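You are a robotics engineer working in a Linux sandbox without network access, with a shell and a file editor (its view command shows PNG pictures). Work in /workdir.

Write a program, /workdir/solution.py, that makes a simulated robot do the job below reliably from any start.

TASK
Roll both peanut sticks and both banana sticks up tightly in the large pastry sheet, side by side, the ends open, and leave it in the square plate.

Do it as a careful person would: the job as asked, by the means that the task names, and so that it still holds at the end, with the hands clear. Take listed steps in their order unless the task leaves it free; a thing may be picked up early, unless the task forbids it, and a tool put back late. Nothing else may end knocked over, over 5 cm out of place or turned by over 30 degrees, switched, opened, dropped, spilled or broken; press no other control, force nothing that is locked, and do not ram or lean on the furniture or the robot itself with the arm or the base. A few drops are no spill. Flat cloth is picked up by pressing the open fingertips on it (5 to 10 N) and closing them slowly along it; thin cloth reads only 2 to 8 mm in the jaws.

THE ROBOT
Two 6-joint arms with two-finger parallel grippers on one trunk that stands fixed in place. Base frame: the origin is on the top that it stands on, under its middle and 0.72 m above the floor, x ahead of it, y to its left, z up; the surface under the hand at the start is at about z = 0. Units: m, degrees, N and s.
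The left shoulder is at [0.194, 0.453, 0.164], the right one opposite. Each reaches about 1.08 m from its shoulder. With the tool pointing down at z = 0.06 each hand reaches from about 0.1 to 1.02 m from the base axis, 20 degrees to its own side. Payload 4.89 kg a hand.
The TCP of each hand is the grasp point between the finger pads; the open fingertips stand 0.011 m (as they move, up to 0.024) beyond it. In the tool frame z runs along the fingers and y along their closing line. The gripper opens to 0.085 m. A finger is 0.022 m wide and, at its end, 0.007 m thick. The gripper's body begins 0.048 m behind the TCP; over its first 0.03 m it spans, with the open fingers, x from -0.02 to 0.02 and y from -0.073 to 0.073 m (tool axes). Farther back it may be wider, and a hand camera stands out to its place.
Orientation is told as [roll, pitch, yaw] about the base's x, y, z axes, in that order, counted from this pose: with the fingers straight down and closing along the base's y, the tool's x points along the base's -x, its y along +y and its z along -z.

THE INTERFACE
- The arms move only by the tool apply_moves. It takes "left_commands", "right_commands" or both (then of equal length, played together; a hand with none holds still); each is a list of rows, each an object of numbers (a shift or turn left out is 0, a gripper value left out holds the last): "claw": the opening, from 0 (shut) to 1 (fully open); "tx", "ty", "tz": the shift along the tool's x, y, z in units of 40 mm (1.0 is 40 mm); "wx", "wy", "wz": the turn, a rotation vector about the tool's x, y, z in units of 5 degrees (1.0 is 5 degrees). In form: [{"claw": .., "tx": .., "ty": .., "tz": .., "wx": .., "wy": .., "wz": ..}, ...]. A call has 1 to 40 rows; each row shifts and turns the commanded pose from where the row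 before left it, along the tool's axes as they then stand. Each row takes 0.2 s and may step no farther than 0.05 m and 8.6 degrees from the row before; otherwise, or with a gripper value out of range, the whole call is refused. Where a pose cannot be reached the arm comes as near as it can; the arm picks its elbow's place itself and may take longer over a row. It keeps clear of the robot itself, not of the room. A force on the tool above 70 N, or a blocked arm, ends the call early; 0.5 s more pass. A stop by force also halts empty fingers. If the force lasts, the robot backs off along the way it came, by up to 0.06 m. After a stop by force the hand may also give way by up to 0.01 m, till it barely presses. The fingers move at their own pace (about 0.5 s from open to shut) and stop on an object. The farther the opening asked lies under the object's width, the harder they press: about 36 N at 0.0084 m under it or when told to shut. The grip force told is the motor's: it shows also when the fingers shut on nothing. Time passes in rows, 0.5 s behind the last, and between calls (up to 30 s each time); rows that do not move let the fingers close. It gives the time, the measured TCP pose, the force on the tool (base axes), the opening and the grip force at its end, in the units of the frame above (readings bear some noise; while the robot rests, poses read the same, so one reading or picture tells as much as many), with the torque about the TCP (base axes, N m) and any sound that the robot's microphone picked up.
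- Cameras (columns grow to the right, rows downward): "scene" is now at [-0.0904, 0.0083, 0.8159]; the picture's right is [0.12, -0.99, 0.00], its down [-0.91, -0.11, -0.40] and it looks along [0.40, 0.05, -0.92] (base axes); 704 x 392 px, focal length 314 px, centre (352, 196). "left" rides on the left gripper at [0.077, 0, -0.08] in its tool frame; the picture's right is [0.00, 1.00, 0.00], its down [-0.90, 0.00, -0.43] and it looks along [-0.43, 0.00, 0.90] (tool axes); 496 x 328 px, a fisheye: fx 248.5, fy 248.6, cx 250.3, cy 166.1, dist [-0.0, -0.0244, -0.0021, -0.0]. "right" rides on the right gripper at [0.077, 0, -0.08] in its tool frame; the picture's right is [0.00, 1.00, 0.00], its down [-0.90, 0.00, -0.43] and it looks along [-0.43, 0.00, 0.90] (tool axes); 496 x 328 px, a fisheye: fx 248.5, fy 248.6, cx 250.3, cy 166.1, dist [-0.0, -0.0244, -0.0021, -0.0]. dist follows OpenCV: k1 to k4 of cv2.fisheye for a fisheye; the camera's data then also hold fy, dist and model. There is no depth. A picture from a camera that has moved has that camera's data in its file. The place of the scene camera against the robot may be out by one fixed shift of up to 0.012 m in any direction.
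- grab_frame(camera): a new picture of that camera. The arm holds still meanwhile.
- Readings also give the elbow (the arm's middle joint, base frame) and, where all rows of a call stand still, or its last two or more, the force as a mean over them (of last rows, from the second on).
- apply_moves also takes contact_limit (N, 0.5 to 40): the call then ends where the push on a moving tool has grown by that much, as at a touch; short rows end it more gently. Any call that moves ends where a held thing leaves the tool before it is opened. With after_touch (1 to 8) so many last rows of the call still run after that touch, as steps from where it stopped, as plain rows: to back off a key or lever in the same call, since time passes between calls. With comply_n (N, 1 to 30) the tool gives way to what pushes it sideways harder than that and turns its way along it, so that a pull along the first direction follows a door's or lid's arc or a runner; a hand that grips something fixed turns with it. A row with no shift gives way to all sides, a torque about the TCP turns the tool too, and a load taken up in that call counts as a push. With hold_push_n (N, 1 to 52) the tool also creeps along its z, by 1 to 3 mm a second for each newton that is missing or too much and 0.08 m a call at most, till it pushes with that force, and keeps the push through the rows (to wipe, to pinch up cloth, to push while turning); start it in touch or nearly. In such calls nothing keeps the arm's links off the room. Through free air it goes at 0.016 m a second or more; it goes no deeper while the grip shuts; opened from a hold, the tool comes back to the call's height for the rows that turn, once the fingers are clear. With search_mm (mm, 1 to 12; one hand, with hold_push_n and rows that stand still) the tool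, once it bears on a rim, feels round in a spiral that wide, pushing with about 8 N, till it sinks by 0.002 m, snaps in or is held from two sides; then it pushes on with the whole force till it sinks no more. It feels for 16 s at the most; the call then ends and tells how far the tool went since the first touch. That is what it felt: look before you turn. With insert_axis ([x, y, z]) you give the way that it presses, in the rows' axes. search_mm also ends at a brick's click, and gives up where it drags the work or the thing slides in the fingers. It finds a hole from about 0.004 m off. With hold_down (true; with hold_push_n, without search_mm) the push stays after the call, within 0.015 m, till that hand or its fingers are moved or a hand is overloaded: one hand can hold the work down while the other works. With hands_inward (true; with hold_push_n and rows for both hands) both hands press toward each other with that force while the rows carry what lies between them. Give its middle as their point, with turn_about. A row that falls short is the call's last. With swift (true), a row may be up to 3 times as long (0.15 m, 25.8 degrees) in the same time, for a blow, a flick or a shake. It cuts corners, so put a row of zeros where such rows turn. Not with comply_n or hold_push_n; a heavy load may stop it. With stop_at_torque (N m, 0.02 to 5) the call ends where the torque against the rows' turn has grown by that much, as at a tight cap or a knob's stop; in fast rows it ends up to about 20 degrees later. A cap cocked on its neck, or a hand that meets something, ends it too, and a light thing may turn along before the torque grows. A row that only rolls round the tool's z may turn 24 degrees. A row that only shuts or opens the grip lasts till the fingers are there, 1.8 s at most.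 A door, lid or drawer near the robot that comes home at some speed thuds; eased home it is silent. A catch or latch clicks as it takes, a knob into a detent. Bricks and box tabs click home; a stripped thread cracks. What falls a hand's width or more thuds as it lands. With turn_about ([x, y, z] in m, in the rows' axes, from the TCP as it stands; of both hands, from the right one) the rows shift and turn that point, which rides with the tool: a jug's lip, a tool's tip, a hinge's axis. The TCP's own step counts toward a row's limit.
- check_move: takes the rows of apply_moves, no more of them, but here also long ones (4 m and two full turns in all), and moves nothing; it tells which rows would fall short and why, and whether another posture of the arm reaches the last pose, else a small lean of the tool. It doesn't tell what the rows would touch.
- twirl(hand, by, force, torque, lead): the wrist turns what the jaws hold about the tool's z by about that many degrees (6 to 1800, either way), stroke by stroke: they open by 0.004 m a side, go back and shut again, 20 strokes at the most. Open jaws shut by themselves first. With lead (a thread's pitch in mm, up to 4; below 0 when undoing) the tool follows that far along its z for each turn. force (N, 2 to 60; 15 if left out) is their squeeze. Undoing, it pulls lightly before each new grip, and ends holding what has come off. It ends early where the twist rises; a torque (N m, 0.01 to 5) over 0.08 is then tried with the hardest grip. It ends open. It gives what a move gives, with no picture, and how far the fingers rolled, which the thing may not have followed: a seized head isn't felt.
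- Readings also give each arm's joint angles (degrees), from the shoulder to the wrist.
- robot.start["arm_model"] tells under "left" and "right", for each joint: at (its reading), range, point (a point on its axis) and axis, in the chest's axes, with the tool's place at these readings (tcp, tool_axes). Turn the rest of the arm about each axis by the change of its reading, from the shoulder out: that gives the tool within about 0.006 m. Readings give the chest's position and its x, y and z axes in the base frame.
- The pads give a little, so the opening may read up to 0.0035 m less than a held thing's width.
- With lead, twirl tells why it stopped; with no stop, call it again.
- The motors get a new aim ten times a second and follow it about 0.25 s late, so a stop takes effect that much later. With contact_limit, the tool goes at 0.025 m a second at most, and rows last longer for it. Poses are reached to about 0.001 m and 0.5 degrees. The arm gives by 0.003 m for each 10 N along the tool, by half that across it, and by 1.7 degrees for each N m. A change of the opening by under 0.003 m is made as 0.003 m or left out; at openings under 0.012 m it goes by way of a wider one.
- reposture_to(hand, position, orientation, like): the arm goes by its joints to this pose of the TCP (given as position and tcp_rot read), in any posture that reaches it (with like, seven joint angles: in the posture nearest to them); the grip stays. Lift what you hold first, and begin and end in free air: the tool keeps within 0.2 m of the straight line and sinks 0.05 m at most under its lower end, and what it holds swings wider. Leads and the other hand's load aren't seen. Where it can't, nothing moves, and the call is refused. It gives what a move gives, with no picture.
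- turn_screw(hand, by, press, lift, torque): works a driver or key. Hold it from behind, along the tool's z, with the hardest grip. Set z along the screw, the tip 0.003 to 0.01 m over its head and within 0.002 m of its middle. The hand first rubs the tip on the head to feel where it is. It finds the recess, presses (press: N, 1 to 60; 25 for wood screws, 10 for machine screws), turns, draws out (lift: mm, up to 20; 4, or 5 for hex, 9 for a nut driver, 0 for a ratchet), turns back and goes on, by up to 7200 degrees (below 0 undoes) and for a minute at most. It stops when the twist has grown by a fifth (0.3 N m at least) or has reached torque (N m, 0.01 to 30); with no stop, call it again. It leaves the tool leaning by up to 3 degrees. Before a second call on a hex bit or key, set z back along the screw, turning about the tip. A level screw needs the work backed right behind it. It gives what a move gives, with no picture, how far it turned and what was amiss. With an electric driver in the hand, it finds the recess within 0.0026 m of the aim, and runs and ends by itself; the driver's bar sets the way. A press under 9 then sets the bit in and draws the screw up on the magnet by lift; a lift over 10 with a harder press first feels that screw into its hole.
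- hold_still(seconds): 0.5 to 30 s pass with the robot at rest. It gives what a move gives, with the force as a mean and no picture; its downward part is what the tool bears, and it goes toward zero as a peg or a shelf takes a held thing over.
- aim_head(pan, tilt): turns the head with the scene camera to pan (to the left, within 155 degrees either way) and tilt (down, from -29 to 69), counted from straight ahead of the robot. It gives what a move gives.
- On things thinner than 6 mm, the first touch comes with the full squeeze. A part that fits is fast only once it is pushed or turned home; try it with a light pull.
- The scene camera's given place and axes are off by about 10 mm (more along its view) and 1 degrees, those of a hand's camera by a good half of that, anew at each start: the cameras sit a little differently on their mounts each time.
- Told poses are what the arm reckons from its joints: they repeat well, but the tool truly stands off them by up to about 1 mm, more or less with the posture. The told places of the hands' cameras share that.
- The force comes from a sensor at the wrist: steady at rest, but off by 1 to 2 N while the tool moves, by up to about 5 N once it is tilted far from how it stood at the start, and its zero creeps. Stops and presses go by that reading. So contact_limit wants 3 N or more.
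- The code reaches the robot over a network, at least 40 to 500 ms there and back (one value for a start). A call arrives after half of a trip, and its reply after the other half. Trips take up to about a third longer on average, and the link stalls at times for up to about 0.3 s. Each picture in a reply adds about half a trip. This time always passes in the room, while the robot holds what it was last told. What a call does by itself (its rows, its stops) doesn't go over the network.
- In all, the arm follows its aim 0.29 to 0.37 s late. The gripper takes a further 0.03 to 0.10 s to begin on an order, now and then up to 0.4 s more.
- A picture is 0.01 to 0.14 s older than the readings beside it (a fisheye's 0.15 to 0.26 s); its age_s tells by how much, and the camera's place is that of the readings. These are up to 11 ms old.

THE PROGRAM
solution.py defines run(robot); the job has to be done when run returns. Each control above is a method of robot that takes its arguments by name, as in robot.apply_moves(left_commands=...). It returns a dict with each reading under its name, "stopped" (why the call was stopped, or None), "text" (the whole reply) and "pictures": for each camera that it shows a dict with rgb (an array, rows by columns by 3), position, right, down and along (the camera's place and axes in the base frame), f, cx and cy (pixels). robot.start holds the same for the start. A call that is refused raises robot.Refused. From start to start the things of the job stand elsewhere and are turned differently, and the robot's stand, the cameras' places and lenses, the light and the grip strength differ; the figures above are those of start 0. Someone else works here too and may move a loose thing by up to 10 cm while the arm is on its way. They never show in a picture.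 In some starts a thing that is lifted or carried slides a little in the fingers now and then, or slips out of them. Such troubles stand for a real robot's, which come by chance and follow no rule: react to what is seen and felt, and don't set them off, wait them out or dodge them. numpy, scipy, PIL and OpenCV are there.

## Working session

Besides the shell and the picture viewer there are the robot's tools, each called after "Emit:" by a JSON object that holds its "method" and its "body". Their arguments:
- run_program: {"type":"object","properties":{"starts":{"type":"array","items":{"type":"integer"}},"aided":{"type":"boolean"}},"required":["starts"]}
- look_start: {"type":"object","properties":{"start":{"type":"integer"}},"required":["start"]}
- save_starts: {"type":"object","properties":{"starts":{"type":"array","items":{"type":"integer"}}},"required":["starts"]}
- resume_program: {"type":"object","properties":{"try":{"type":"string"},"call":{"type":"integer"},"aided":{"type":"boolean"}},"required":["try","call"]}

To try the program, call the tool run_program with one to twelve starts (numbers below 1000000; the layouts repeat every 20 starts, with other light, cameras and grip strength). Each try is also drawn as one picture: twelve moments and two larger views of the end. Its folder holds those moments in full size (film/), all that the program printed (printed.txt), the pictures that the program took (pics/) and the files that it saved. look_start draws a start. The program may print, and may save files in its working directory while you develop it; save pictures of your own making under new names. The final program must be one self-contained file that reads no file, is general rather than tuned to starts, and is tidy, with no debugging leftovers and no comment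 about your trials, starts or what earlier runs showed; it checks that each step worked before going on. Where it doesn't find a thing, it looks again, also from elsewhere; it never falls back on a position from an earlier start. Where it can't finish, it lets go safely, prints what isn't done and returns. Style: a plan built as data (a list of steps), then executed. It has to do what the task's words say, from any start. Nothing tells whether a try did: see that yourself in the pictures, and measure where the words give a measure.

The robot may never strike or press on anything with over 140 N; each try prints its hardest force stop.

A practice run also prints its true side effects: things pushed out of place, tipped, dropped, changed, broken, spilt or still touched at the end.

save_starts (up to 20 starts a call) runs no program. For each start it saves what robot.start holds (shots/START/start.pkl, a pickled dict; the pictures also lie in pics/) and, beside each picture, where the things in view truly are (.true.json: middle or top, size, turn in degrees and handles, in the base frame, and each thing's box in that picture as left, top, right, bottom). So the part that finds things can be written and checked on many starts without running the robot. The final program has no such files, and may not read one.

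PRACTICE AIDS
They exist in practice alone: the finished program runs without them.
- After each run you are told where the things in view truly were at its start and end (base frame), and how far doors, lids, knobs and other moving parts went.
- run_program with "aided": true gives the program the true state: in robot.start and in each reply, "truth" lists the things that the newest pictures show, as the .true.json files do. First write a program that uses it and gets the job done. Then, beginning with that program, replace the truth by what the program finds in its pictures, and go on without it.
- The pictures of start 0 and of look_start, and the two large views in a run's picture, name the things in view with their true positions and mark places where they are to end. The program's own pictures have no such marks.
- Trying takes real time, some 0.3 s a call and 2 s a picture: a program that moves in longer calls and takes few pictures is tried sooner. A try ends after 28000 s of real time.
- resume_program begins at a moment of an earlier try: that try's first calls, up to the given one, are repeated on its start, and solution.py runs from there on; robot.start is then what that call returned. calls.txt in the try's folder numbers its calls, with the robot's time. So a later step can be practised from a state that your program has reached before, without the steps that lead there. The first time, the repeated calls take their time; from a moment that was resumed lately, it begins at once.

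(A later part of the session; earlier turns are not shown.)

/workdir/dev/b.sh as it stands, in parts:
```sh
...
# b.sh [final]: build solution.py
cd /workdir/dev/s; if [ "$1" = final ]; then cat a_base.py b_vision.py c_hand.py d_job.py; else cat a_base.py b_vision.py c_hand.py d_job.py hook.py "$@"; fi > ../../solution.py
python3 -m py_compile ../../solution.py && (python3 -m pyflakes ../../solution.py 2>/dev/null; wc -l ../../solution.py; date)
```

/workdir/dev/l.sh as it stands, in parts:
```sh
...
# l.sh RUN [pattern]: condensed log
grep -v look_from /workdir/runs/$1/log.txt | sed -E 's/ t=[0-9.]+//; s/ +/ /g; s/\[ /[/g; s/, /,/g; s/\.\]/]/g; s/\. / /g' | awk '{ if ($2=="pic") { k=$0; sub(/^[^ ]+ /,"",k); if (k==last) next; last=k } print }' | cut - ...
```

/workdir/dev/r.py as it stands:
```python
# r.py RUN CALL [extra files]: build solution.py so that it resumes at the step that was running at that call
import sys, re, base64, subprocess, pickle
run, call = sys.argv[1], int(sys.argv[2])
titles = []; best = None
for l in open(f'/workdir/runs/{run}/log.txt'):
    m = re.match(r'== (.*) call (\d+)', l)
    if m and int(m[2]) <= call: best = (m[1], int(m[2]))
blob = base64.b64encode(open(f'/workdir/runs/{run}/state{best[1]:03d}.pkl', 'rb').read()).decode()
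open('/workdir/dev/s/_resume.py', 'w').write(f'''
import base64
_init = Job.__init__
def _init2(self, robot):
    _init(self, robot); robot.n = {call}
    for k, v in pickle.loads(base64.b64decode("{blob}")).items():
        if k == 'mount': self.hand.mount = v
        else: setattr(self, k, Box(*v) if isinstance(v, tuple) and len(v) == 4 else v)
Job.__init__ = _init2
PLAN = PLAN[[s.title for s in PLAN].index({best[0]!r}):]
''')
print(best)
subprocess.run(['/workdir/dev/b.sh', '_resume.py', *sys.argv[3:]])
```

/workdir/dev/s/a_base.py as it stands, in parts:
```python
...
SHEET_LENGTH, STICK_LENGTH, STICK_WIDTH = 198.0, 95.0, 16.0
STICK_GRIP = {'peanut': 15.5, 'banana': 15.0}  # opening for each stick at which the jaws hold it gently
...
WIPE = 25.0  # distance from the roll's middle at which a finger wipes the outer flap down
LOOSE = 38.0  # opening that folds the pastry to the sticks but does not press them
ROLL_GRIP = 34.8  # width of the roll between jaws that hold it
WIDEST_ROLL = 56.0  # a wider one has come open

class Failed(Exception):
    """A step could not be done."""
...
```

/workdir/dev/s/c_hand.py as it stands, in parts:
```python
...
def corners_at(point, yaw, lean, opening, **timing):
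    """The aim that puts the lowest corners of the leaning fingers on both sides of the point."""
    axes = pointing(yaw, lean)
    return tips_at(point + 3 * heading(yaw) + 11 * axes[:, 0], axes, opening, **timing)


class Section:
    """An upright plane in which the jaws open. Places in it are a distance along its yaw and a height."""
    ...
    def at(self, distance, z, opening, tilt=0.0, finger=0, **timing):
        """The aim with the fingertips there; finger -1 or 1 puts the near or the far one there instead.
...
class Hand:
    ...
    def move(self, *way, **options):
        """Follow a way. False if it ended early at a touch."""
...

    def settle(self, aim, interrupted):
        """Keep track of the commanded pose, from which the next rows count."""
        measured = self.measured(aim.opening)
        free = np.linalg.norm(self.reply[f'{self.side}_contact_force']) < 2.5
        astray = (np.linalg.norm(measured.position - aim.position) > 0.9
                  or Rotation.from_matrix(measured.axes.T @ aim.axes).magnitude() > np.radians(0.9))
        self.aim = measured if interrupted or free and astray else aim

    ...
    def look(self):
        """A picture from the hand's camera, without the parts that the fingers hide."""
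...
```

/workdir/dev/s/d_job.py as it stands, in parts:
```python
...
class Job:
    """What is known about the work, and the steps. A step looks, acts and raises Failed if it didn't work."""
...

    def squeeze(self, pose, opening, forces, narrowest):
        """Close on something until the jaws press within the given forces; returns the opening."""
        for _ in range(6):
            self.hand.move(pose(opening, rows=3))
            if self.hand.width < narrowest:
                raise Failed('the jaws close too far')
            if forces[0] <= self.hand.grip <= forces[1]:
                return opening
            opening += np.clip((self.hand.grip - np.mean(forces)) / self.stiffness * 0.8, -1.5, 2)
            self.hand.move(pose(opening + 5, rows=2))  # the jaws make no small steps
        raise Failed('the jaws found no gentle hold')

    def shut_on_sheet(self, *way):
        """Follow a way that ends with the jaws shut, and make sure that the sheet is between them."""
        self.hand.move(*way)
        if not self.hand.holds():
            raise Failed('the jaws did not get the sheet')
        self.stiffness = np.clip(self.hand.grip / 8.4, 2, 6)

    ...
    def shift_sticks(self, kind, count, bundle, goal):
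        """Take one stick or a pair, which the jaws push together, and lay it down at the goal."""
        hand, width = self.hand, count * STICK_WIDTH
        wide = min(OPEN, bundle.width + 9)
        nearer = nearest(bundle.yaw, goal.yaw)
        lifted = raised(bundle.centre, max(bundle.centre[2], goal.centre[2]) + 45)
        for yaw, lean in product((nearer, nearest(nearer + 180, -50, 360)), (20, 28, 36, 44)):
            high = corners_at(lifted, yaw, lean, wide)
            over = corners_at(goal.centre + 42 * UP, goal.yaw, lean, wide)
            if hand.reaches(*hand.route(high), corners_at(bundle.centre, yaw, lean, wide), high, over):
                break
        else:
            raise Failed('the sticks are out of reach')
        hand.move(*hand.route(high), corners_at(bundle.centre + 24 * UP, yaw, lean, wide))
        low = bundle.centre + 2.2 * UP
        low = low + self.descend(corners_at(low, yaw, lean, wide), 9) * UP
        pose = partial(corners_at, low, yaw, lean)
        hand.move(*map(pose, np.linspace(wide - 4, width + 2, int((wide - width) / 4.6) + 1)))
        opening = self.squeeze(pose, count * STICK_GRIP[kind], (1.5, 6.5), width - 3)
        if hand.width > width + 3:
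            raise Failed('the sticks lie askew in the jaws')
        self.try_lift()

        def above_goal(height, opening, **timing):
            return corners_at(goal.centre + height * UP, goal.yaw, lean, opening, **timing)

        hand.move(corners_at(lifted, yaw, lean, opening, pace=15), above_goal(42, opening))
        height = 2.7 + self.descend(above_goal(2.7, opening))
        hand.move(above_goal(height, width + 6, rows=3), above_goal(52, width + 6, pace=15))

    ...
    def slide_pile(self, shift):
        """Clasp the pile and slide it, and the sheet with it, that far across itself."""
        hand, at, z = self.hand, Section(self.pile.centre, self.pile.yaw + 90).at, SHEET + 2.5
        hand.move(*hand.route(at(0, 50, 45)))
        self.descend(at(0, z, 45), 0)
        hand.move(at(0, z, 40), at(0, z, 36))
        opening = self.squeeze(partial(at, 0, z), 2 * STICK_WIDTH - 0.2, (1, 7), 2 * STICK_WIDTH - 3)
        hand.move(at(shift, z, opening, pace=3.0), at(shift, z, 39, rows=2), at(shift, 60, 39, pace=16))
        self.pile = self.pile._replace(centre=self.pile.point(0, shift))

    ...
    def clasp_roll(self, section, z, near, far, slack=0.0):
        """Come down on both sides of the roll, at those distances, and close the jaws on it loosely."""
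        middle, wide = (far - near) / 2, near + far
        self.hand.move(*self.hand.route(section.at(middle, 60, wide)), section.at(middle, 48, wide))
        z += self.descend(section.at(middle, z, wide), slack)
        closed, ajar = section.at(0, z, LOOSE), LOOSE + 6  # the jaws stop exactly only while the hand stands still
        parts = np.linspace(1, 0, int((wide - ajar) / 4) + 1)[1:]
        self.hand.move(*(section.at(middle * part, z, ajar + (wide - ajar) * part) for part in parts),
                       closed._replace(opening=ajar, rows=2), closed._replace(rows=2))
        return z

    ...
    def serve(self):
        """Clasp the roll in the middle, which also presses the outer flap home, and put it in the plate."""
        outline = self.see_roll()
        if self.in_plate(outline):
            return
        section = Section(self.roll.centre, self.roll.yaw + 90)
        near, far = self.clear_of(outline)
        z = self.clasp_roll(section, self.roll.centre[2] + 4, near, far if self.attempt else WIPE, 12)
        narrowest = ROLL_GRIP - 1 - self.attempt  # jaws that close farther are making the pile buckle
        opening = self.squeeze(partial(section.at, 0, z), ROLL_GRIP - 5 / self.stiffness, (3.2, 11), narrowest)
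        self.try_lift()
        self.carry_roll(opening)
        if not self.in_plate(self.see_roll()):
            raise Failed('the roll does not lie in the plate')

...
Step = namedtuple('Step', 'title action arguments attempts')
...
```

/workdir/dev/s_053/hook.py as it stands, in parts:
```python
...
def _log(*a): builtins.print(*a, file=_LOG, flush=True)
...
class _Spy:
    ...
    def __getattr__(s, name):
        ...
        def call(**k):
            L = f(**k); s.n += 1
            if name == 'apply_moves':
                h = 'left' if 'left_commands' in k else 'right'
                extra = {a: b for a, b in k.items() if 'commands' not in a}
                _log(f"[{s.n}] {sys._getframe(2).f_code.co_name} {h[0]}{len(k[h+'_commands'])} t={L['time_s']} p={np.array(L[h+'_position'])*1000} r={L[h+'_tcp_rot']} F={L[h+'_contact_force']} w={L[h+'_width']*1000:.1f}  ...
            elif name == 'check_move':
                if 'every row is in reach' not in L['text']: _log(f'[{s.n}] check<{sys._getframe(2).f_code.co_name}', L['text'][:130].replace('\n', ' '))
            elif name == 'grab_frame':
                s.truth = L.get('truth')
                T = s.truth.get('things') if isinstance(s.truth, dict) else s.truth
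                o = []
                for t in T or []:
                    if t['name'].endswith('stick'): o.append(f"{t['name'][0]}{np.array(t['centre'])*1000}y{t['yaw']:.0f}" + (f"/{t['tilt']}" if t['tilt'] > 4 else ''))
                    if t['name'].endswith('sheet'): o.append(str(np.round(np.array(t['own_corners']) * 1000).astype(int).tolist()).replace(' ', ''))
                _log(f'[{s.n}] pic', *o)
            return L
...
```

View /tmp/a.png

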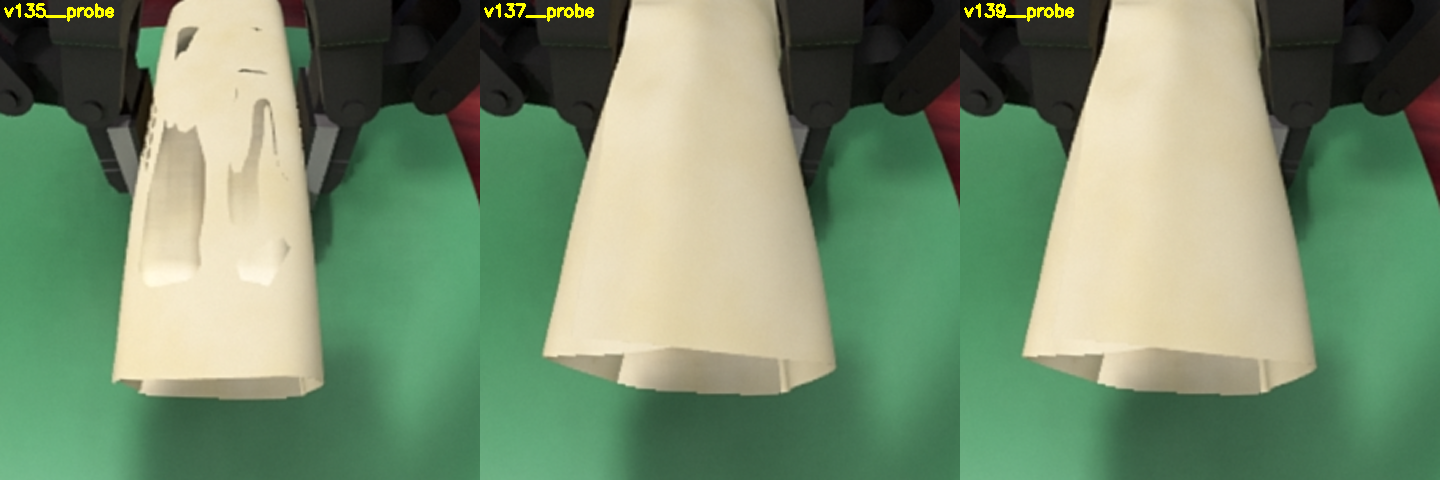

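```bash
cd /workdir; cat > dev/s/x1.py <<'EOF'

def _probe(job):
    hand = job.hand
    hand.aim = hand.aim._replace(opening=38)
    section = Section(job.roll.centre, job.roll.yaw + 90)
    a = section.at(0, 12, 34)
    hand.move(a._replace(opening=38, rows=2))
    for o in [34.2] * 3 + [33.86] * 5 + [33.4] * 3 + [33.0, 32.5, 32, 31.5, 31]:
        hand.move(hand.aim._replace(opening=o, rows=2))
        _log('asked', o)
        hand.look()
        T = job.robot.truth; T = T.get('things') if isinstance(T, dict) else T
        if max(t['centre'][2] for t in T if t['name'].endswith('stick')) > 0.037: break
        hand.move(hand.aim._replace(opening=38.5, rows=2))
PLAN = [Step('probe', _probe, (), 1)]
EOF
python3 dev/r.py 053_start514 134 x1.py
```

```text
1253 ../../solution.py
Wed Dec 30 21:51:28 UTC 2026
('put the roll in the plate', 128)
```

Emit:
{"method": "resume_program", "body": {"try": "053_start514", "call": 134, "aided": true}}

```text
start 514: the program crashed; ended at 217 s after 3 calls; force stops 0; side effects: big wrapper is still touched; picture: runs/057_start514/film.png
truly, at the start (base frame, m): plate top [0.43, -0.251, 0.004], turned 90.0 degrees; large pastry sheet middle [0.203, -0.035, 0.008], its own corners [[0.104, 0.028, 0.008], [0.103, -0.097, 0.008], [0.301, -0.098, 0.008], [0.302, 0.027, 0.008]], 100% lying open; peanut stick middle [0.193, 0.244, 0.012], turned 0.0 degrees; peanut stick middle [0.193, 0.203, 0.012], turned 0.0 degrees; banana stick middle [0.193, 0.162, 0.012], turned 0.0 degrees; banana stick middle [0.193, 0.121, 0.012], turned 0.0 degrees; peanut roll middle [0.569, -0.019, 0.009], turned 106.0 degrees; container lid middle [0.586, -0.013, 0.003], turned 88.0 degrees; wide bowl middle [0.412, -0.027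, 0.041], turned 90.0 degrees; pastry wrapper middle [0.448, -0.012, 0.01], its own corners [[0.467, -0.032, 0.02], [0.458, 0.011, 0.027], [0.431, 0.007, 0.004], [0.431, -0.038, 0.004]], 93% lying open; pastry wrapper middle [0.433, -0.04, 0.011], its own corners [[0.46, -0.059, 0.022], [0.446, -0.015, 0.009], [0.405, -0.023, 0.008], [0.416, -0.061, 0.01]], 100% lying open; pastry wrapper middle [0.434, -0.027, 0.008], its own corners [[0.467, -0.043, 0.022], [0.449, -0.004, 0.011], [0.402, -0.012, 0.006], [0.414, -0.051, 0.008]], 100% lying open; pastry wrapper middle [0.43, -0.034, 0.009], its own corners [[0.464, -0.052, 0.023], [0.443, -0.009, 0.008], [0.398, -0.016, 0.006], [0.412, -0.058, 0.008]], 100% lying open; pastry wrapper middle [0.431, -0.023, 0.007], its own corners [[0.466, -0.034, 0.02], [0.445, 0.006, 0.012], [0.395, -0.015, 0.005], [0.413, -0.05, 0.008]], 100% lying open; pastry wrapper middle [0.425, -0.051, 0.008], its own corners [[0.449, -0.067, 0.019], [0.451, -0.029, 0.006], [0.395, -0.035, 0.005], [0.404, -0.072, 0.01]], 100% lying open; pastry wrapper middle [0.419, -0.034, 0.01], its own corners [[0.455, -0.038, 0.014], [0.427, -0.003, 0.006], [0.385, -0.029, 0.006], [0.407, -0.066, 0.01]], 100% lying open
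truly, at the end (base frame, m): plate top [0.43, -0.251, 0.004], turned 90.0 degrees; large pastry sheet middle [0.202, -0.037, 0.029], its own corners [[0.263, -0.057, 0.033], [0.143, -0.058, 0.033], [0.14, -0.015, 0.027], [0.263, -0.012, 0.028]], 23% lying open; rolling board middle [0.203, -0.035, 0.004], turned -90.0 degrees; wide bowl middle [0.412, -0.027, 0.041], turned 90.0 degrees; pastry wrapper middle [0.412, -0.036, 0.01], its own corners [[0.441, -0.046, 0.012], [0.425, -0.01, 0.008], [0.386, -0.023, 0.006], [0.403, -0.066, 0.01]], 100% lying open; pastry wrapper middle [0.419, -0.034, 0.01], its own corners [[0.455, -0.038, 0.014], [0.427, -0.003, 0.006], [0.385, -0.029, 0.006], [0.407, -0.066, 0.01]], 100% lying open; filling tray middle [0.193, 0.182, 0.006], turned -90.0 degrees; pastry wrapper middle [0.431, -0.023, 0.007], its own corners [[0.466, -0.034, 0.02], [0.445, 0.006, 0.012], [0.395, -0.015, 0.005], [0.413, -0.05, 0.008]], 100% lying open; pastry wrapper middle [0.433, -0.04, 0.011], its own corners [[0.46, -0.059, 0.022], [0.446, -0.015, 0.009], [0.405, -0.023, 0.008], [0.416, -0.061, 0.01]], 100% lying open; pastry wrapper middle [0.434, -0.027, 0.008], its own corners [[0.467, -0.043, 0.022], [0.449, -0.004, 0.011], [0.402, -0.012, 0.006], [0.414, -0.051, 0.008]], 100% lying open; pastry wrapper middle [0.448, -0.012, 0.01], its own corners [[0.467, -0.032, 0.02], [0.458, 0.011, 0.027], [0.431, 0.007, 0.004], [0.431, -0.038, 0.004]], 93% lying open; ribbed bowl middle [0.42, 0.129, 0.041], turned 90.0 degrees; square plate middle [0.43, -0.251, 0.018], turned 90.0 degrees; peanut roll middle [0.464, -0.215, 0.009], turned 123.0 degrees; peanut roll middle [0.471, -0.204, 0.009], turned 123.0 degrees; peanut roll middle [0.48, -0.197, 0.009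], turned 123.0 degrees
Traceback (most recent call last):
  File "solution.py", line 1221, in run
    _run(_Spy(robot))
    ~~~~^^^^^^^^^^^^^
  File "solution.py", line 1151, in run
    if not carry_out(job, step):
           ~~~~~~~~~^^^^^^^^^^^
  File "solution.py", line 1213, in carry_out
    r = _carry(job, step)
  File "solution.py", line 1137, in carry_out
    step.action(job, *step.arguments)
    ~~~~~~~~~~~^^^^^^^^^^^^^^^^^^^^^^
  File "solution.py", line 1251, in _probe
    if max(t['centre'][2] for t in T if t['name'].endswith('stick')) > 0.037: break
       ~~~^^^^^^^^^^^^^^^^^^^^^^^^^^^^^^^^^^^^^^^^^^^^^^^^^^^^^^^^^^
ValueError: max() iterable argument is empty
```

```bash
cd /workdir; r=$(ls runs | tail -1); sed -E 's/ t=[0-9.]+//; s/ +/ /g; s/\[ /[/g; s/, /,/g; s/\.\]/]/g; s/\. / /g' runs/$r/log.txt | cut -c1-200
```

```text
== probe call 134
[135] _probe l2 p=[203.5 -40.2 35.2] r=[0.1,0.1,0.5] F=[0.3,-0.3,0.1] w=38.1 g=0.1 
[136] _probe l2 p=[202.6 -39 34.7] r=[0.2,-0.1,0.6] F=[0.7,0.0,0.4] w=44.1 g=0.1 stopped in row 2 (left hand): the held thing left the tool; the commanded pose is now the measured one
asked 34.2
[137] pic [[263,-57,33],[143,-58,33],[140,-15,27],[263,-12,28]]
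Traceback (most recent call last):
 File "solution.py",line 1221,in run
 _run(_Spy(robot))
 ~~~~^^^^^^^^^^^^^
 File "solution.py",line 1151,in run
 if not carry_out(job,step):
 ~~~~~~~~~^^^^^^^^^^^
 File "solution.py",line 1213,in carry_out
 r = _carry(job,step)
 File "solution.py",line 1137,in carry_out
 step.action(job,*step.arguments)
 ~~~~~~~~~~~^^^^^^^^^^^^^^^^^^^^^^
 File "solution.py",line 1251,in _probe
 if max(t['centre'][2] for t in T if t['name'].endswith('stick')) > 0.037: break
 ~~~^^^^^^^^^^^^^^^^^^^^^^^^^^^^^^^^^^^^^^^^^^^^^^^^^^^^^^^^^^
ValueError: max() iterable argument is empty
```

```bash
cd /workdir; cat > dev/s/x1.py <<'EOF'

def _probe(job):
    hand = job.hand
    _log(job.robot.start['text'][:900])
    hand.aim = hand.aim._replace(opening=38)
    section = Section(job.roll.centre, job.roll.yaw + 90)
    a = section.at(0, 12, 34)
    hand.move(a._replace(opening=38, rows=2))
    for k, o in enumerate([34.2] * 3 + [33.86] * 5 + [33.4] * 3 + [33.0, 32.5, 32, 31.5, 31]):
        hand.move(hand.aim._replace(opening=o, rows=2))
        _log('asked', o)
        if k == 0: _log(hand.reply['text'][:1500])
        hand.look()
        T = job.robot.truth; T = T.get('things') if isinstance(T, dict) else T
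        if max(t['centre'][2] for t in T if t['name'].endswith('sheet')) > 0.034: break
        hand.move(hand.aim._replace(opening=38.5, rows=2))
PLAN = [Step('probe', _probe, (), 1)]
EOF
python3 dev/r.py 053_start514 134 x1.py
```

```text
1255 ../../solution.py
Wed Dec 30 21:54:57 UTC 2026
('put the roll in the plate', 128)
```

Emit:
{"method": "resume_program", "body": {"try": "053_start514", "call": 134, "aided": true}}

```text
start 514: the program ran to its end; ended at 270 s after 49 calls; force stops 0; side effects: big wrapper is still touched; picture: runs/058_start514/film.png
truly, at the start (base frame, m): plate top [0.43, -0.251, 0.004], turned 90.0 degrees; large pastry sheet middle [0.203, -0.035, 0.008], its own corners [[0.104, 0.028, 0.008], [0.103, -0.097, 0.008], [0.301, -0.098, 0.008], [0.302, 0.027, 0.008]], 100% lying open; peanut stick middle [0.193, 0.244, 0.012], turned 0.0 degrees; peanut stick middle [0.193, 0.203, 0.012], turned 0.0 degrees; banana stick middle [0.193, 0.162, 0.012], turned 0.0 degrees; banana stick middle [0.193, 0.121, 0.012], turned 0.0 degrees; peanut roll middle [0.569, -0.019, 0.009], turned 106.0 degrees; container lid middle [0.586, -0.013, 0.003], turned 88.0 degrees; wide bowl middle [0.412, -0.027, 0.041], turned 90.0 degrees; pastry wrapper middle [0.448, -0.012, 0.01], its own corners [[0.467, -0.032, 0.02], [0.458, 0.011, 0.027], [0.431, 0.007, 0.004], [0.431, -0.038, 0.004]], 93% lying open; pastry wrapper middle [0.433, -0.04, 0.011], its own corners [[0.46, -0.059, 0.022], [0.446, -0.015, 0.009], [0.405, -0.023, 0.008], [0.416, -0.061, 0.01]], 100% lying open; pastry wrapper middle [0.434, -0.027, 0.008], its own corners [[0.467, -0.043, 0.022], [0.449, -0.004, 0.011], [0.402, -0.012, 0.006], [0.414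, -0.051, 0.008]], 100% lying open; pastry wrapper middle [0.43, -0.034, 0.009], its own corners [[0.464, -0.052, 0.023], [0.443, -0.009, 0.008], [0.398, -0.016, 0.006], [0.412, -0.058, 0.008]], 100% lying open; pastry wrapper middle [0.431, -0.023, 0.007], its own corners [[0.466, -0.034, 0.02], [0.445, 0.006, 0.012], [0.395, -0.015, 0.005], [0.413, -0.05, 0.008]], 100% lying open; pastry wrapper middle [0.425, -0.051, 0.008], its own corners [[0.449, -0.067, 0.019], [0.451, -0.029, 0.006], [0.395, -0.035, 0.005], [0.404, -0.072, 0.01]], 100% lying open; pastry wrapper middle [0.419, -0.034, 0.01], its own corners [[0.455, -0.038, 0.014], [0.427, -0.003, 0.006], [0.385, -0.029, 0.006], [0.407, -0.066, 0.01]], 100% lying open
truly, at the end (base frame, m): plate top [0.43, -0.251, 0.004], turned 90.0 degrees; large pastry sheet middle [0.203, -0.039, 0.029], its own corners [[0.264, -0.057, 0.031], [0.143, -0.059, 0.03], [0.142, -0.017, 0.029], [0.263, -0.013, 0.029]], 24% lying open; rolling board middle [0.203, -0.035, 0.004], turned -90.0 degrees; wide bowl middle [0.412, -0.027, 0.041], turned 90.0 degrees; pastry wrapper middle [0.412, -0.036, 0.01], its own corners [[0.441, -0.046, 0.012], [0.425, -0.01, 0.008], [0.386, -0.023, 0.006], [0.403, -0.066, 0.01]], 100% lying open; pastry wrapper middle [0.419, -0.034, 0.01], its own corners [[0.455, -0.038, 0.014], [0.427, -0.003, 0.006], [0.385, -0.029, 0.006], [0.407, -0.066, 0.01]], 100% lying open; filling tray middle [0.193, 0.182, 0.006], turned -90.0 degrees; pastry wrapper middle [0.431, -0.023, 0.007], its own corners [[0.466, -0.034, 0.02], [0.445, 0.006, 0.012], [0.395, -0.015, 0.005], [0.413, -0.05, 0.008]], 100% lying open; pastry wrapper middle [0.433, -0.04, 0.011], its own corners [[0.46, -0.059, 0.022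], [0.446, -0.015, 0.009], [0.405, -0.023, 0.008], [0.416, -0.061, 0.01]], 100% lying open; pastry wrapper middle [0.434, -0.027, 0.008], its own corners [[0.467, -0.043, 0.022], [0.449, -0.004, 0.011], [0.402, -0.012, 0.006], [0.414, -0.051, 0.008]], 100% lying open; pastry wrapper middle [0.448, -0.012, 0.01], its own corners [[0.467, -0.032, 0.02], [0.458, 0.011, 0.027], [0.431, 0.007, 0.004], [0.431, -0.038, 0.004]], 93% lying open; ribbed bowl middle [0.42, 0.129, 0.041], turned 90.0 degrees; square plate middle [0.43, -0.251, 0.018], turned 90.0 degrees; peanut roll middle [0.464, -0.215, 0.009], turned 123.0 degrees; peanut roll middle [0.471, -0.204, 0.009], turned 123.0 degrees; peanut roll middle [0.48, -0.197, 0.009], turned 123.0 degrees
The roll lies in the plate.
```

```bash
cd /workdir; r=$(ls runs | tail -1); sed -E 's/ +/ /g; s/\[ /[/g; s/, /,/g; s/\.\]/]/g; s/\. / /g; s/r=\[[^]]*\]//' runs/$r/log.txt | cut -c1-260
```

```text
== probe call 134
time_s: 213.5
left_position: [0.2032,-0.0425,0.0345]
left_tcp_rot: [0.1,0.1,0.5]
left_contact_force: [0.4,0.0,0.0]
left_torque: [0.03,0.06,0.01]
left_width: 0.0381
left_finger_force: 0.3
left_joint angles: [56.7,15.1,0.0,124.4,139.3,89.9,57.1]
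left_elbow: [0.115,0.3238,0.574]
right_position: [-0.1732,-0.2571,0.3391]
right_tcp_rot: [0.0,-0.1,-19.8]
right_contact_force: [0.2,0.2,0.0]
right_torque: [-0.02,0.03,0.0]
right_width: 0.0851
right_finger_force: 0.0
right_joint angles: [117.0,-33.6,0.0,114.3,80.6,90.0,136.8]
right_elbow: [0.1609,-0.633,0.5179]
left joints allow a turn about the tool's z of: [230.0,-110.0]
chest position: [-0.0001,-0.0,0.164]
chest axes: [[1.0,0.0,0.0],[0.0,1.0,0.0],[0.0,0.0,1.0]]
head pan,tilt: [60.1,59.9]
[135] _probe l2 t=214.7 p=[203 -40.9 35.2]  F=[0.6,-0.5,-0.1] w=38.1 g=0.1 
[136] _probe l2 t=216.7 p=[203 -39.5 36.5]  F=[0.7,3.3,5.6] w=35.7 g=6.1 
asked 34.2
time_s: 216.7
left_position: [0.203,-0.0395,0.0365]
left_tcp_rot: [0.0,0.0,0.6]
left_contact_force: [0.7,3.3,5.6]
left_mean force: [0.07,2.65,6.29]
left_torque: [0.12,0.08,0.01]
left_width: 0.0357
left_finger_force: 6.1
left_joint angles: [56.5,14.5,0.0,124.7,139.2,90.0,57.1]
left_elbow: [0.1132,0.3271,0.5759]
right_position: [-0.1732,-0.2571,0.3391]
right_tcp_rot: [0.0,-0.1,-19.8]
right_contact_force: [0.1,0.1,-0.1]
right_mean force: [0.28,0.13,0.02]
right_torque: [0.0,0.01,0.0]
right_width: 0.0851
right_finger_force: 0.0
right_joint angles: [117.0,-33.6,0.0,114.3,80.6,90.0,136.8]
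right_elbow: [0.1609,-0.633,0.5179]
left joints allow a turn about the tool's z of: [230.0,-110.0]
chest position: [-0.0001,-0.0,0.164]
chest axes: [[1.0,0.0,0.0],[0.0,1.0,0.0],[0.0,0.0,1.0]]
head pan,tilt: [60.1,59.9]
[137] pic [[264,-57,39],[143,-57,38],[141,-20,31],[264,-17,32]]
[138] _probe l2 t=219.6 p=[203.1 -38.6 37.5]  F=[0.5,-0.4,0.0] w=38.5 g=0.5 
[139] _probe l2 t=221.6 p=[203.3 -38.9 37.9]  F=[0.2,0.0,2.5] w=35.7 g=10.8 
asked 34.2
[140] pic [[265,-57,34],[145,-59,30],[143,-16,31],[263,-11,32]]
[141] _probe l2 t=223.2 p=[203.3 -38.8 36.8]  F=[0.4,0.0,0.1] w=38.8 g=0.1 
[142] _probe l2 t=225.2 p=[203.2 -38.9 37.6]  F=[0.2,0.0,0.7] w=36.0 g=13.5 
asked 34.2
[143] pic [[265,-57,32],[144,-58,30],[143,-17,31],[264,-13,31]]
[144] _probe l2 t=226.8 p=[203.2 -38.9 37.5]  F=[0.1,0.1,0.0] w=38.8 g=0.0 
[145] _probe l2 t=228.2 p=[203.2 -38.9 37.5]  F=[0.4,0.0,-0.1] w=36.0 g=12.7 
asked 33.86
[146] pic [[265,-57,32],[144,-59,30],[143,-17,30],[264,-13,30]]
[147] _probe l2 t=229.9 p=[203.2 -38.9 37.5]  F=[0.0,0.0,0.2] w=38.8 g=0.1 
[148] _probe l2 t=231.3 p=[203.2 -38.9 37.5]  F=[0.0,0.0,0.0] w=36.0 g=12.9 
asked 33.86
[149] pic [[265,-57,33],[144,-59,30],[143,-17,29],[264,-13,30]]
[150] _probe l2 t=232.9 p=[203.2 -38.9 37.5]  F=[0.1,0.1,0.1] w=38.8 g=0.0 
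[151] _probe l2 t=234.9 p=[203.1 -39 37.8]  F=[0.3,-1.4,2.5] w=34.7 g=5.7 
asked 33.86
[152] pic [[265,-56,35],[144,-58,31],[142,-17,31],[264,-16,32]]
[153] _probe l2 t=236.5 p=[202.9 -38.6 37.5]  F=[0.5,-0.2,0.1] w=38.8 g=0.2 
[154] _probe l2 t=238.5 p=[203 -39.2 37.7]  F=[0.0,-0.9,2.6] w=34.7 g=6.0 
asked 33.86
[155] pic [[265,-57,31],[144,-59,29],[143,-18,29],[264,-14,30]]
[156] _probe l2 t=240.3 p=[203 -38.7 37.5]  F=[0.5,-0.2,0.1] w=38.8 g=0.0 
[157] _probe l2 t=242.3 p=[203 -39.1 37.7]  F=[0.5,-1.2,2.6] w=34.7 g=5.2 
asked 33.86
[158] pic [[264,-57,30],[144,-59,29],[143,-17,29],[264,-14,30]]
[159] _probe l2 t=243.8 p=[203.5 -38.3 37.6]  F=[0.3,-0.6,0.1] w=38.8 g=0.1 
[160] _probe l2 t=245.4 p=[203.7 -38.8 37.6]  F=[0.4,-1.6,2.4] w=34.7 g=12.3 
asked 33.4
[161] pic [[265,-57,31],[144,-58,29],[143,-18,29],[264,-13,29]]
[162] _probe l2 t=247.0 p=[203 -38.3 37.5]  F=[0.5,-0.1,0.1] w=38.8 g=0.0 
[163] _probe l2 t=248.7 p=[203.1 -38.7 37.8]  F=[0.6,-0.6,0.1] w=34.7 g=12.4 
asked 33.4
[164] pic [[265,-57,31],[144,-58,29],[143,-17,29],[263,-13,29]]
[165] _probe l2 t=250.3 p=[203.1 -38.7 37.8]  F=[0.3,-0.2,0.0] w=38.8 g=0.0 
[166] _probe l2 t=252.0 p=[203 -39 37.6]  F=[0.2,-1.2,2.5] w=34.7 g=12.3 
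asked 33.4
[167] pic [[265,-57,31],[144,-59,29],[143,-18,29],[263,-13,29]]
[168] _probe l2 t=253.7 p=[202.9 -38.8 37.1]  F=[0.4,-0.1,0.1] w=38.8 g=0.0 
[169] _probe l2 t=255.1 p=[202.9 -39 37.5]  F=[0.4,-1.0,1.1] w=34.7 g=9.0 
asked 33.0
[170] pic [[265,-57,31],[144,-58,29],[143,-17,29],[263,-13,29]]
[171] _probe l2 t=256.8 p=[202.9 -39 37.4]  F=[0.2,-0.1,0.1] w=38.8 g=0.0 
[172] _probe l2 t=258.4 p=[203 -39.4 37.8]  F=[0.0,-1.3,2.8] w=34.3 g=16.7 
asked 32.5
[173] pic [[265,-58,31],[144,-59,29],[143,-17,29],[263,-13,29]]
[174] _probe l2 t=260.2 p=[203.3 -38.6 36.8]  F=[0.1,-0.1,0.3] w=38.5 g=0.0 
[175] _probe l2 t=261.7 p=[203.3 -38.9 37.1]  F=[0.3,-0.3,0.1] w=34.3 g=17.4 
asked 32
[176] pic [[265,-57,31],[144,-58,29],[143,-18,29],[263,-13,30]]
[177] _probe l2 t=263.3 p=[203.3 -38.9 37.1]  F=[0.1,0.2,-0.2] w=38.5 g=0.0 
[178] _probe l2 t=264.7 p=[202.6 -38.7 37.5]  F=[0.5,-0.5,0.0] w=34.3 g=21.8 
asked 31.5
[179] pic [[264,-57,31],[143,-58,29],[142,-18,29],[263,-13,30]]
[180] _probe l2 t=266.8 p=[202.5 -38.8 37.5]  F=[0.2,0.3,-0.3] w=38.5 g=0.0 
[181] _probe l2 t=268.4 p=[202.6 -38.6 37.7]  F=[0.6,0.9,2.1] w=34.3 g=26.0 
asked 31
[182] pic [[264,-57,31],[144,-58,29],[142,-18,29],[263,-13,29]]
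[183] _probe l2 t=270.2 p=[202.6 -38.7 37.6]  F=[0.4,0.0,-0.2] w=38.5 g=0.0 
!! The roll lies in the plate.
```

```bash
cd /workdir/dev/s; python3 - <<'EOF'
def sub(f, a, b):
    s = open(f).read()
    assert s.count(a) == 1, (f, a, s.count(a))
    open(f, 'w').write(s.replace(a, b))
J = 'd_job.py'
sub('a_base.py', "ROLL_GRIP = 34.8  # width of the roll between jaws that hold it\n",
    "ROLL_GRIP = (34.8, 36.0)  # width of the roll between jaws that hold it, by how far its flaps overlap\n")
sub('a_base.py', "LOOSE = 38.0", "LOOSE = 38.5")
sub('c_hand.py', '''    def settle(self, aim, interrupted):''', '''    def set_jaws(self, *openings):
        """Move the jaws alone: only while the hand stands still do they stop exactly."""
        self.move(*(self.aim._replace(opening=opening, rows=2) for opening in openings))

    def settle(self, aim, interrupted):''')
s = open(J).read()
a, b = s.index('    def squeeze(self'), s.index('    def shut_on_sheet(self')
s = s[:a] + '''    def squeeze(self, opening, forces, narrowest):
        """Close on something until the jaws press within the given forces; returns the opening."""
        hand = self.hand
        hand.set_jaws(opening)
        for _ in range(6):
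            if hand.width < narrowest:
                raise Failed('the jaws close too far')
            if forces[0] <= hand.grip <= forces[1]:
                return opening
            opening += np.clip((hand.grip - np.mean(forces)) / self.stiffness, -1.3, 1.5)
            hand.set_jaws(opening + 5, opening)  # the jaws make no small steps
        raise Failed('the jaws found no gentle hold')

''' + s[b:]
open(J, 'w').write(s)
sub(J, '''        pose = partial(corners_at, low, yaw, lean)
        hand.move(*map(pose, np.linspace(wide - 4, width + 2, int((wide - width) / 4.6) + 1)))
        opening = self.squeeze(pose, count * STICK_GRIP[kind], (1.5, 6.5), width - 3)
''', '''        openings = np.linspace(wide - 4, width + 2.5, int((wide - width) / 4.6) + 1)
        hand.move(*(corners_at(low, yaw, lean, opening) for opening in openings))
        opening = self.squeeze(count * STICK_GRIP[kind], (1.5, 6.5), width - 3)
''')
sub(J, "self.squeeze(partial(at, 0, z), 2 * STICK_WIDTH - 0.2,", "self.squeeze(2 * STICK_WIDTH - 0.2,")
sub(J, '''        closed, ajar = section.at(0, z, LOOSE), LOOSE + 6  # the jaws stop exactly only while the hand stands still
        parts = np.linspace(1, 0, int((wide - ajar) / 4) + 1)[1:]
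        self.hand.move(*(section.at(middle * part, z, ajar + (wide - ajar) * part) for part in parts),
                       closed._replace(opening=ajar, rows=2), closed._replace(rows=2))
''', '''        ajar = section.at(0, z, LOOSE)._replace(opening=LOOSE + 7)
        parts = np.linspace(1, 0, int((wide - ajar.opening) / 4) + 2)[1:]
        self.hand.move(*(section.at(middle * part, z, ajar.opening * (1 - part) + wide * part) for part in parts), ajar)
        self.hand.set_jaws(LOOSE)
''')
sub(J, '''        z = self.clasp_roll(section, self.roll.centre[2] + 4, near, far if self.attempt else WIPE, 12)
        narrowest = ROLL_GRIP - 1 - self.attempt  # jaws that close farther are making the pile buckle
        opening = self.squeeze(partial(section.at, 0, z), ROLL_GRIP - 5 / self.stiffness, (3.2, 11), narrowest)
''', '''        self.clasp_roll(section, self.roll.centre[2] + 4, near, far if self.attempt else WIPE, 12)
        narrowest = min(ROLL_GRIP) - 1 - self.attempt  # jaws that close farther are making the pile buckle
        opening = self.squeeze(max(ROLL_GRIP) - 5 / self.stiffness, (3.2, 8.8), narrowest)
''')
EOF
cat > x1.py <<'EOF'

_tl = Job.try_lift
def _tl2(self):
    self.hand.look(); _tl(self)
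Job.try_lift = _tl2
EOF
cd /workdir; python3 dev/r.py 053_start514 128 x1.py
cat > dev/last.sh <<'EOF'
#!/bin/bash
cd /workdir; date; r=$(ls runs | tail -${2:-1} | head -1); echo $r; grep -v look_from runs/$r/log.txt | sed -E 's/ t=[0-9.]+//; s/ +/ /g; s/\[ /[/g; s/, /,/g; s/\.\]/]/g; s/\. / /g; s/r=\[[^]]*\] //' | cut -c1-${1:-200}
EOF
chmod +x dev/last.sh; sed -i 's/sys._getframe(2).f_code.co_name} {h\[0\]}/sys._getframe(3 if sys._getframe(2).f_code.co_name in ("set_jaws", "shut_on_sheet") else 2).f_code.co_name} {h[0]}/' dev/s/hook.py; sed -i "s/in (\"set_jaws\", \"shut_on_sheet\")/in ('set_jaws', 'shut_on_sheet')/" dev/s/hook.py; python3 dev/r.py 053_start514 128 x1.py
```

```text
1248 ../../solution.py
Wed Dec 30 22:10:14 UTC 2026
('put the roll in the plate', 128)
1248 ../../solution.py
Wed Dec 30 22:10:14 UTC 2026
('put the roll in the plate', 128)
```

Emit:
{"method": "resume_program", "body": {"try": "053_start514", "call": 128, "aided": true}}

```text
start 514: the program ran to its end; ended at 234 s after 24 calls; force stops 0; side effects: none; picture: runs/059_start514/film.png
truly, at the start (base frame, m): plate top [0.43, -0.251, 0.004], turned 90.0 degrees; large pastry sheet middle [0.203, -0.035, 0.008], its own corners [[0.104, 0.028, 0.008], [0.103, -0.097, 0.008], [0.301, -0.098, 0.008], [0.302, 0.027, 0.008]], 100% lying open; peanut stick middle [0.193, 0.244, 0.012], turned 0.0 degrees; peanut stick middle [0.193, 0.203, 0.012], turned 0.0 degrees; banana stick middle [0.193, 0.162, 0.012], turned 0.0 degrees; banana stick middle [0.193, 0.121, 0.012], turned 0.0 degrees; peanut roll middle [0.569, -0.019, 0.009], turned 106.0 degrees; container lid middle [0.586, -0.013, 0.003], turned 88.0 degrees; wide bowl middle [0.412, -0.027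, 0.041], turned 90.0 degrees; pastry wrapper middle [0.448, -0.012, 0.01], its own corners [[0.467, -0.032, 0.02], [0.458, 0.011, 0.027], [0.431, 0.007, 0.004], [0.431, -0.038, 0.004]], 93% lying open; pastry wrapper middle [0.433, -0.04, 0.011], its own corners [[0.46, -0.059, 0.022], [0.446, -0.015, 0.009], [0.405, -0.023, 0.008], [0.416, -0.061, 0.01]], 100% lying open; pastry wrapper middle [0.434, -0.027, 0.008], its own corners [[0.467, -0.043, 0.022], [0.449, -0.004, 0.011], [0.402, -0.012, 0.006], [0.414, -0.051, 0.008]], 100% lying open; pastry wrapper middle [0.43, -0.034, 0.009], its own corners [[0.464, -0.052, 0.023], [0.443, -0.009, 0.008], [0.398, -0.016, 0.006], [0.412, -0.058, 0.008]], 100% lying open; pastry wrapper middle [0.431, -0.023, 0.007], its own corners [[0.466, -0.034, 0.02], [0.445, 0.006, 0.012], [0.395, -0.015, 0.005], [0.413, -0.05, 0.008]], 100% lying open; pastry wrapper middle [0.425, -0.051, 0.008], its own corners [[0.449, -0.067, 0.019], [0.451, -0.029, 0.006], [0.395, -0.035, 0.005], [0.404, -0.072, 0.01]], 100% lying open; pastry wrapper middle [0.419, -0.034, 0.01], its own corners [[0.455, -0.038, 0.014], [0.427, -0.003, 0.006], [0.385, -0.029, 0.006], [0.407, -0.066, 0.01]], 100% lying open
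truly, at the end (base frame, m): large pastry sheet middle [0.423, -0.254, 0.026], its own corners [[0.449, -0.313, 0.027], [0.369, -0.224, 0.026], [0.397, -0.193, 0.023], [0.482, -0.284, 0.024]], 24% lying open; peanut stick middle [0.43, -0.249, 0.013], turned -46.0 degrees; peanut stick middle [0.417, -0.259, 0.013], turned -46.0 degrees; square plate middle [0.43, -0.251, 0.018], turned 90.0 degrees; peanut roll middle [0.464, -0.215, 0.009], turned 123.0 degrees; peanut roll middle [0.471, -0.204, 0.009], turned 123.0 degrees; peanut roll middle [0.48, -0.197, 0.009], turned 123.0 degrees; peanut roll middle [0.488, -0.191, 0.011], turned 126.0 degrees; wide bowl middle [0.412, -0.027, 0.041], turned 90.0 degrees; pastry wrapper middle [0.412, -0.036, 0.01], its own corners [[0.441, -0.046, 0.012], [0.425, -0.01, 0.008], [0.386, -0.023, 0.006], [0.403, -0.066, 0.01]], 100% lying open; pastry wrapper middle [0.419, -0.034, 0.01], its own corners [[0.455, -0.038, 0.014], [0.427, -0.003, 0.006], [0.385, -0.029, 0.006], [0.407, -0.066, 0.01]], 100% lying open; pastry wrapper middle [0.433, -0.04, 0.011], its own corners [[0.46, -0.059, 0.022], [0.446, -0.015, 0.009], [0.405, -0.023, 0.008], [0.416, -0.061, 0.01]], 100% lying open; pastry wrapper middle [0.43, -0.034, 0.009], its own corners [[0.464, -0.052, 0.023], [0.443, -0.009, 0.008], [0.398, -0.016, 0.006], [0.412, -0.058, 0.008]], 100% lying open; pastry wrapper middle [0.434, -0.027, 0.008], its own corners [[0.467, -0.043, 0.022], [0.449, -0.004, 0.011], [0.402, -0.012, 0.006], [0.414, -0.051, 0.008]], 100% lying open; pastry wrapper middle [0.431, -0.023, 0.007], its own corners [[0.466, -0.034, 0.02], [0.445, 0.006, 0.012], [0.395, -0.015, 0.005], [0.413, -0.05, 0.008]], 100% lying open; pastry wrapper middle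 [0.448, -0.012, 0.01], its own corners [[0.467, -0.032, 0.02], [0.458, 0.011, 0.027], [0.431, 0.007, 0.004], [0.431, -0.038, 0.004]], 93% lying open
The roll lies in the plate.
```

```bash
/workdir/dev/last.sh
```

```text
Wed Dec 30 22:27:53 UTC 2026
059_start514
== put the roll in the plate call 128
[131] pic [[264,-61,31],[144,-61,29],[140,-19,29],[264,-16,28]] p[203 -32 17]y0 p[202 -49 17]y0 b[204 -32 33]y0 b[204 -49 33]y0
 seen a closed roll B(205.1,-39.2,38 y0.1 128.0x44.1)
[132] clasp_roll l3 p=[202.5 -42.9 69.4] F=[0.2,-0.1,0.3] w=53.2 g=0.0 
[133] descend l8 p=[203.1 -43.2 33 ] F=[0.3,-0.3,0.7] w=53.2 g=0.2 
[134] clasp_roll l3 p=[202.9 -42 35 ] F=[0.4,0.0,0.0] w=45.1 g=0.1 
[135] clasp_roll l2 p=[202.9 -42 35 ] F=[0.2,-0.1,-0.1] w=38.5 g=0.2 
[136] squeeze l2 p=[202.9 -41.9 35 ] F=[0.3,0.3,-0.3] w=34.7 g=5.2 
[137] pic [[263,-61,30],[145,-62,29],[140,-21,28],[264,-19,27]] p[203 -33 17]y1 p[203 -50 17]y1 b[204 -34 33]y1 b[204 -50 33]y1
[138] try_lift l2 p=[202.9 -41.6 42.8] F=[0.4,-0.3,-1.1] w=34.7 g=5.5 
[139] carry_roll l12 p=[424.3 -253.5 81.6] F=[0.0,0.1,-1.2] w=34.7 g=5.7 
[140] pic [[451,-312,77],[370,-224,77],[398,-193,75],[482,-285,74]] p[430 -249 64]y-46 p[418 -259 64]y-46 b[431 -249 81]y-46 b[418 -260 80]y-46
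[141] carry_roll l1 p=[423.6 -254.2 63.7] F=[0.3,0.1,-0.7] w=34.7 g=5.5 
[142] descend l7 p=[423.5 -254 31 ] F=[0.3,0.1,-0.4] w=34.7 g=5.1 
[143] release_roll l7 p=[425.3 -252.4 79 ] F=[-0.1,0.0,-0.3] w=59.8 g=0.0 
[146] pic [[449,-313,27],[369,-224,26],[397,-193,23],[482,-284,24]] p[430 -249 13]y-46 p[417 -259 13]y-46 b[430 -250 29]y-47 b[417 -260 29]y-47
 seen a closed roll B(426.0,-255.4,34 y131.7 128.7x42.8)
== leave the roll tightly closed call 146
[149] pic [[449,-313,27],[369,-224,26],[397,-193,23],[482,-284,24]] p[430 -249 13]y-46 p[417 -259 13]y-46 b[430 -250 29]y-47 b[417 -260 29]y-47
 seen a closed roll B(426.1,-255.2,34 y131.7 128.6x42.9)
!! The roll lies in the plate.
[152] pic [[449,-313,27],[369,-224,26],[397,-193,23],[482,-284,24]] p[430 -249 13]y-46 p[417 -259 13]y-46 b[430 -250 29]y-47 b[417 -260 29]y-47
```

Emit:
{"method": "resume_program", "body": {"try": "053_start514", "call": 128, "aided": true}}

```text
start 514: the program ran to its end; ended at 255 s after 37 calls; force stops 0; side effects: none; picture: runs/060_start514/film.png
truly, at the start (base frame, m): plate top [0.43, -0.251, 0.004], turned 90.0 degrees; large pastry sheet middle [0.203, -0.035, 0.008], its own corners [[0.104, 0.028, 0.008], [0.103, -0.097, 0.008], [0.301, -0.098, 0.008], [0.302, 0.027, 0.008]], 100% lying open; peanut stick middle [0.193, 0.244, 0.012], turned 0.0 degrees; peanut stick middle [0.193, 0.203, 0.012], turned 0.0 degrees; banana stick middle [0.193, 0.162, 0.012], turned 0.0 degrees; banana stick middle [0.193, 0.121, 0.012], turned 0.0 degrees; peanut roll middle [0.569, -0.019, 0.009], turned 106.0 degrees; container lid middle [0.586, -0.013, 0.003], turned 88.0 degrees; wide bowl middle [0.412, -0.027, 0.041], turned 90.0 degrees; pastry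 wrapper middle [0.448, -0.012, 0.01], its own corners [[0.467, -0.032, 0.02], [0.458, 0.011, 0.027], [0.431, 0.007, 0.004], [0.431, -0.038, 0.004]], 93% lying open; pastry wrapper middle [0.433, -0.04, 0.011], its own corners [[0.46, -0.059, 0.022], [0.446, -0.015, 0.009], [0.405, -0.023, 0.008], [0.416, -0.061, 0.01]], 100% lying open; pastry wrapper middle [0.434, -0.027, 0.008], its own corners [[0.467, -0.043, 0.022], [0.449, -0.004, 0.011], [0.402, -0.012, 0.006], [0.414, -0.051, 0.008]], 100% lying open; pastry wrapper middle [0.43, -0.034, 0.009], its own corners [[0.464, -0.052, 0.023], [0.443, -0.009, 0.008], [0.398, -0.016, 0.006], [0.412, -0.058, 0.008]], 100% lying open; pastry wrapper middle [0.431, -0.023, 0.007], its own corners [[0.466, -0.034, 0.02], [0.445, 0.006, 0.012], [0.395, -0.015, 0.005], [0.413, -0.05, 0.008]], 100% lying open; pastry wrapper middle [0.425, -0.051, 0.008], its own corners [[0.449, -0.067, 0.019], [0.451, -0.029, 0.006], [0.395, -0.035, 0.005], [0.404, -0.072, 0.01]], 100% lying open; pastry wrapper middle [0.419, -0.034, 0.01], its own corners [[0.455, -0.038, 0.014], [0.427, -0.003, 0.006], [0.385, -0.029, 0.006], [0.407, -0.066, 0.01]], 100% lying open
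truly, at the end (base frame, m): large pastry sheet middle [0.424, -0.252, 0.025], its own corners [[0.444, -0.306, 0.029], [0.38, -0.208, 0.026], [0.4, -0.192, 0.034], [0.48, -0.283, 0.028]], 26% lying open; peanut stick middle [0.43, -0.248, 0.013], turned -46.0 degrees; peanut stick middle [0.419, -0.261, 0.013], turned -46.0 degrees; square plate middle [0.43, -0.251, 0.018], turned 90.0 degrees; peanut roll middle [0.464, -0.215, 0.009], turned 123.0 degrees; peanut roll middle [0.471, -0.204, 0.009], turned 123.0 degrees; peanut roll middle [0.48, -0.197, 0.009], turned 123.0 degrees; peanut roll middle [0.488, -0.191, 0.011], turned 126.0 degrees; wide bowl middle [0.412, -0.027, 0.041], turned 90.0 degrees; pastry wrapper middle [0.412, -0.036, 0.01], its own corners [[0.441, -0.046, 0.012], [0.425, -0.01, 0.008], [0.386, -0.023, 0.006], [0.403, -0.066, 0.01]], 100% lying open; pastry wrapper middle [0.419, -0.034, 0.01], its own corners [[0.455, -0.038, 0.014], [0.427, -0.003, 0.006], [0.385, -0.029, 0.006], [0.407, -0.066, 0.01]], 100% lying open; pastry wrapper middle [0.433, -0.04, 0.011], its own corners [[0.46, -0.059, 0.022], [0.446, -0.015, 0.009], [0.405, -0.023, 0.008], [0.416, -0.061, 0.01]], 100% lying open; pastry wrapper middle [0.43, -0.034, 0.009], its own corners [[0.464, -0.052, 0.023], [0.443, -0.009, 0.008], [0.398, -0.016, 0.006], [0.412, -0.058, 0.008]], 100% lying open; pastry wrapper middle [0.434, -0.027, 0.008], its own corners [[0.467, -0.043, 0.022], [0.449, -0.004, 0.011], [0.402, -0.012, 0.006], [0.414, -0.051, 0.008]], 100% lying open; pastry wrapper middle [0.431, -0.023, 0.007], its own corners [[0.466, -0.034, 0.02], [0.445, 0.006, 0.012], [0.395, -0.015, 0.005], [0.413, -0.05, 0.008]], 100% lying open; pastry wrapper middle [0.448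, -0.012, 0.01], its own corners [[0.467, -0.032, 0.02], [0.458, 0.011, 0.027], [0.431, 0.007, 0.004], [0.431, -0.038, 0.004]], 93% lying open
Could not put the roll in the plate: the jaws close too far.
The roll lies in the plate.
```

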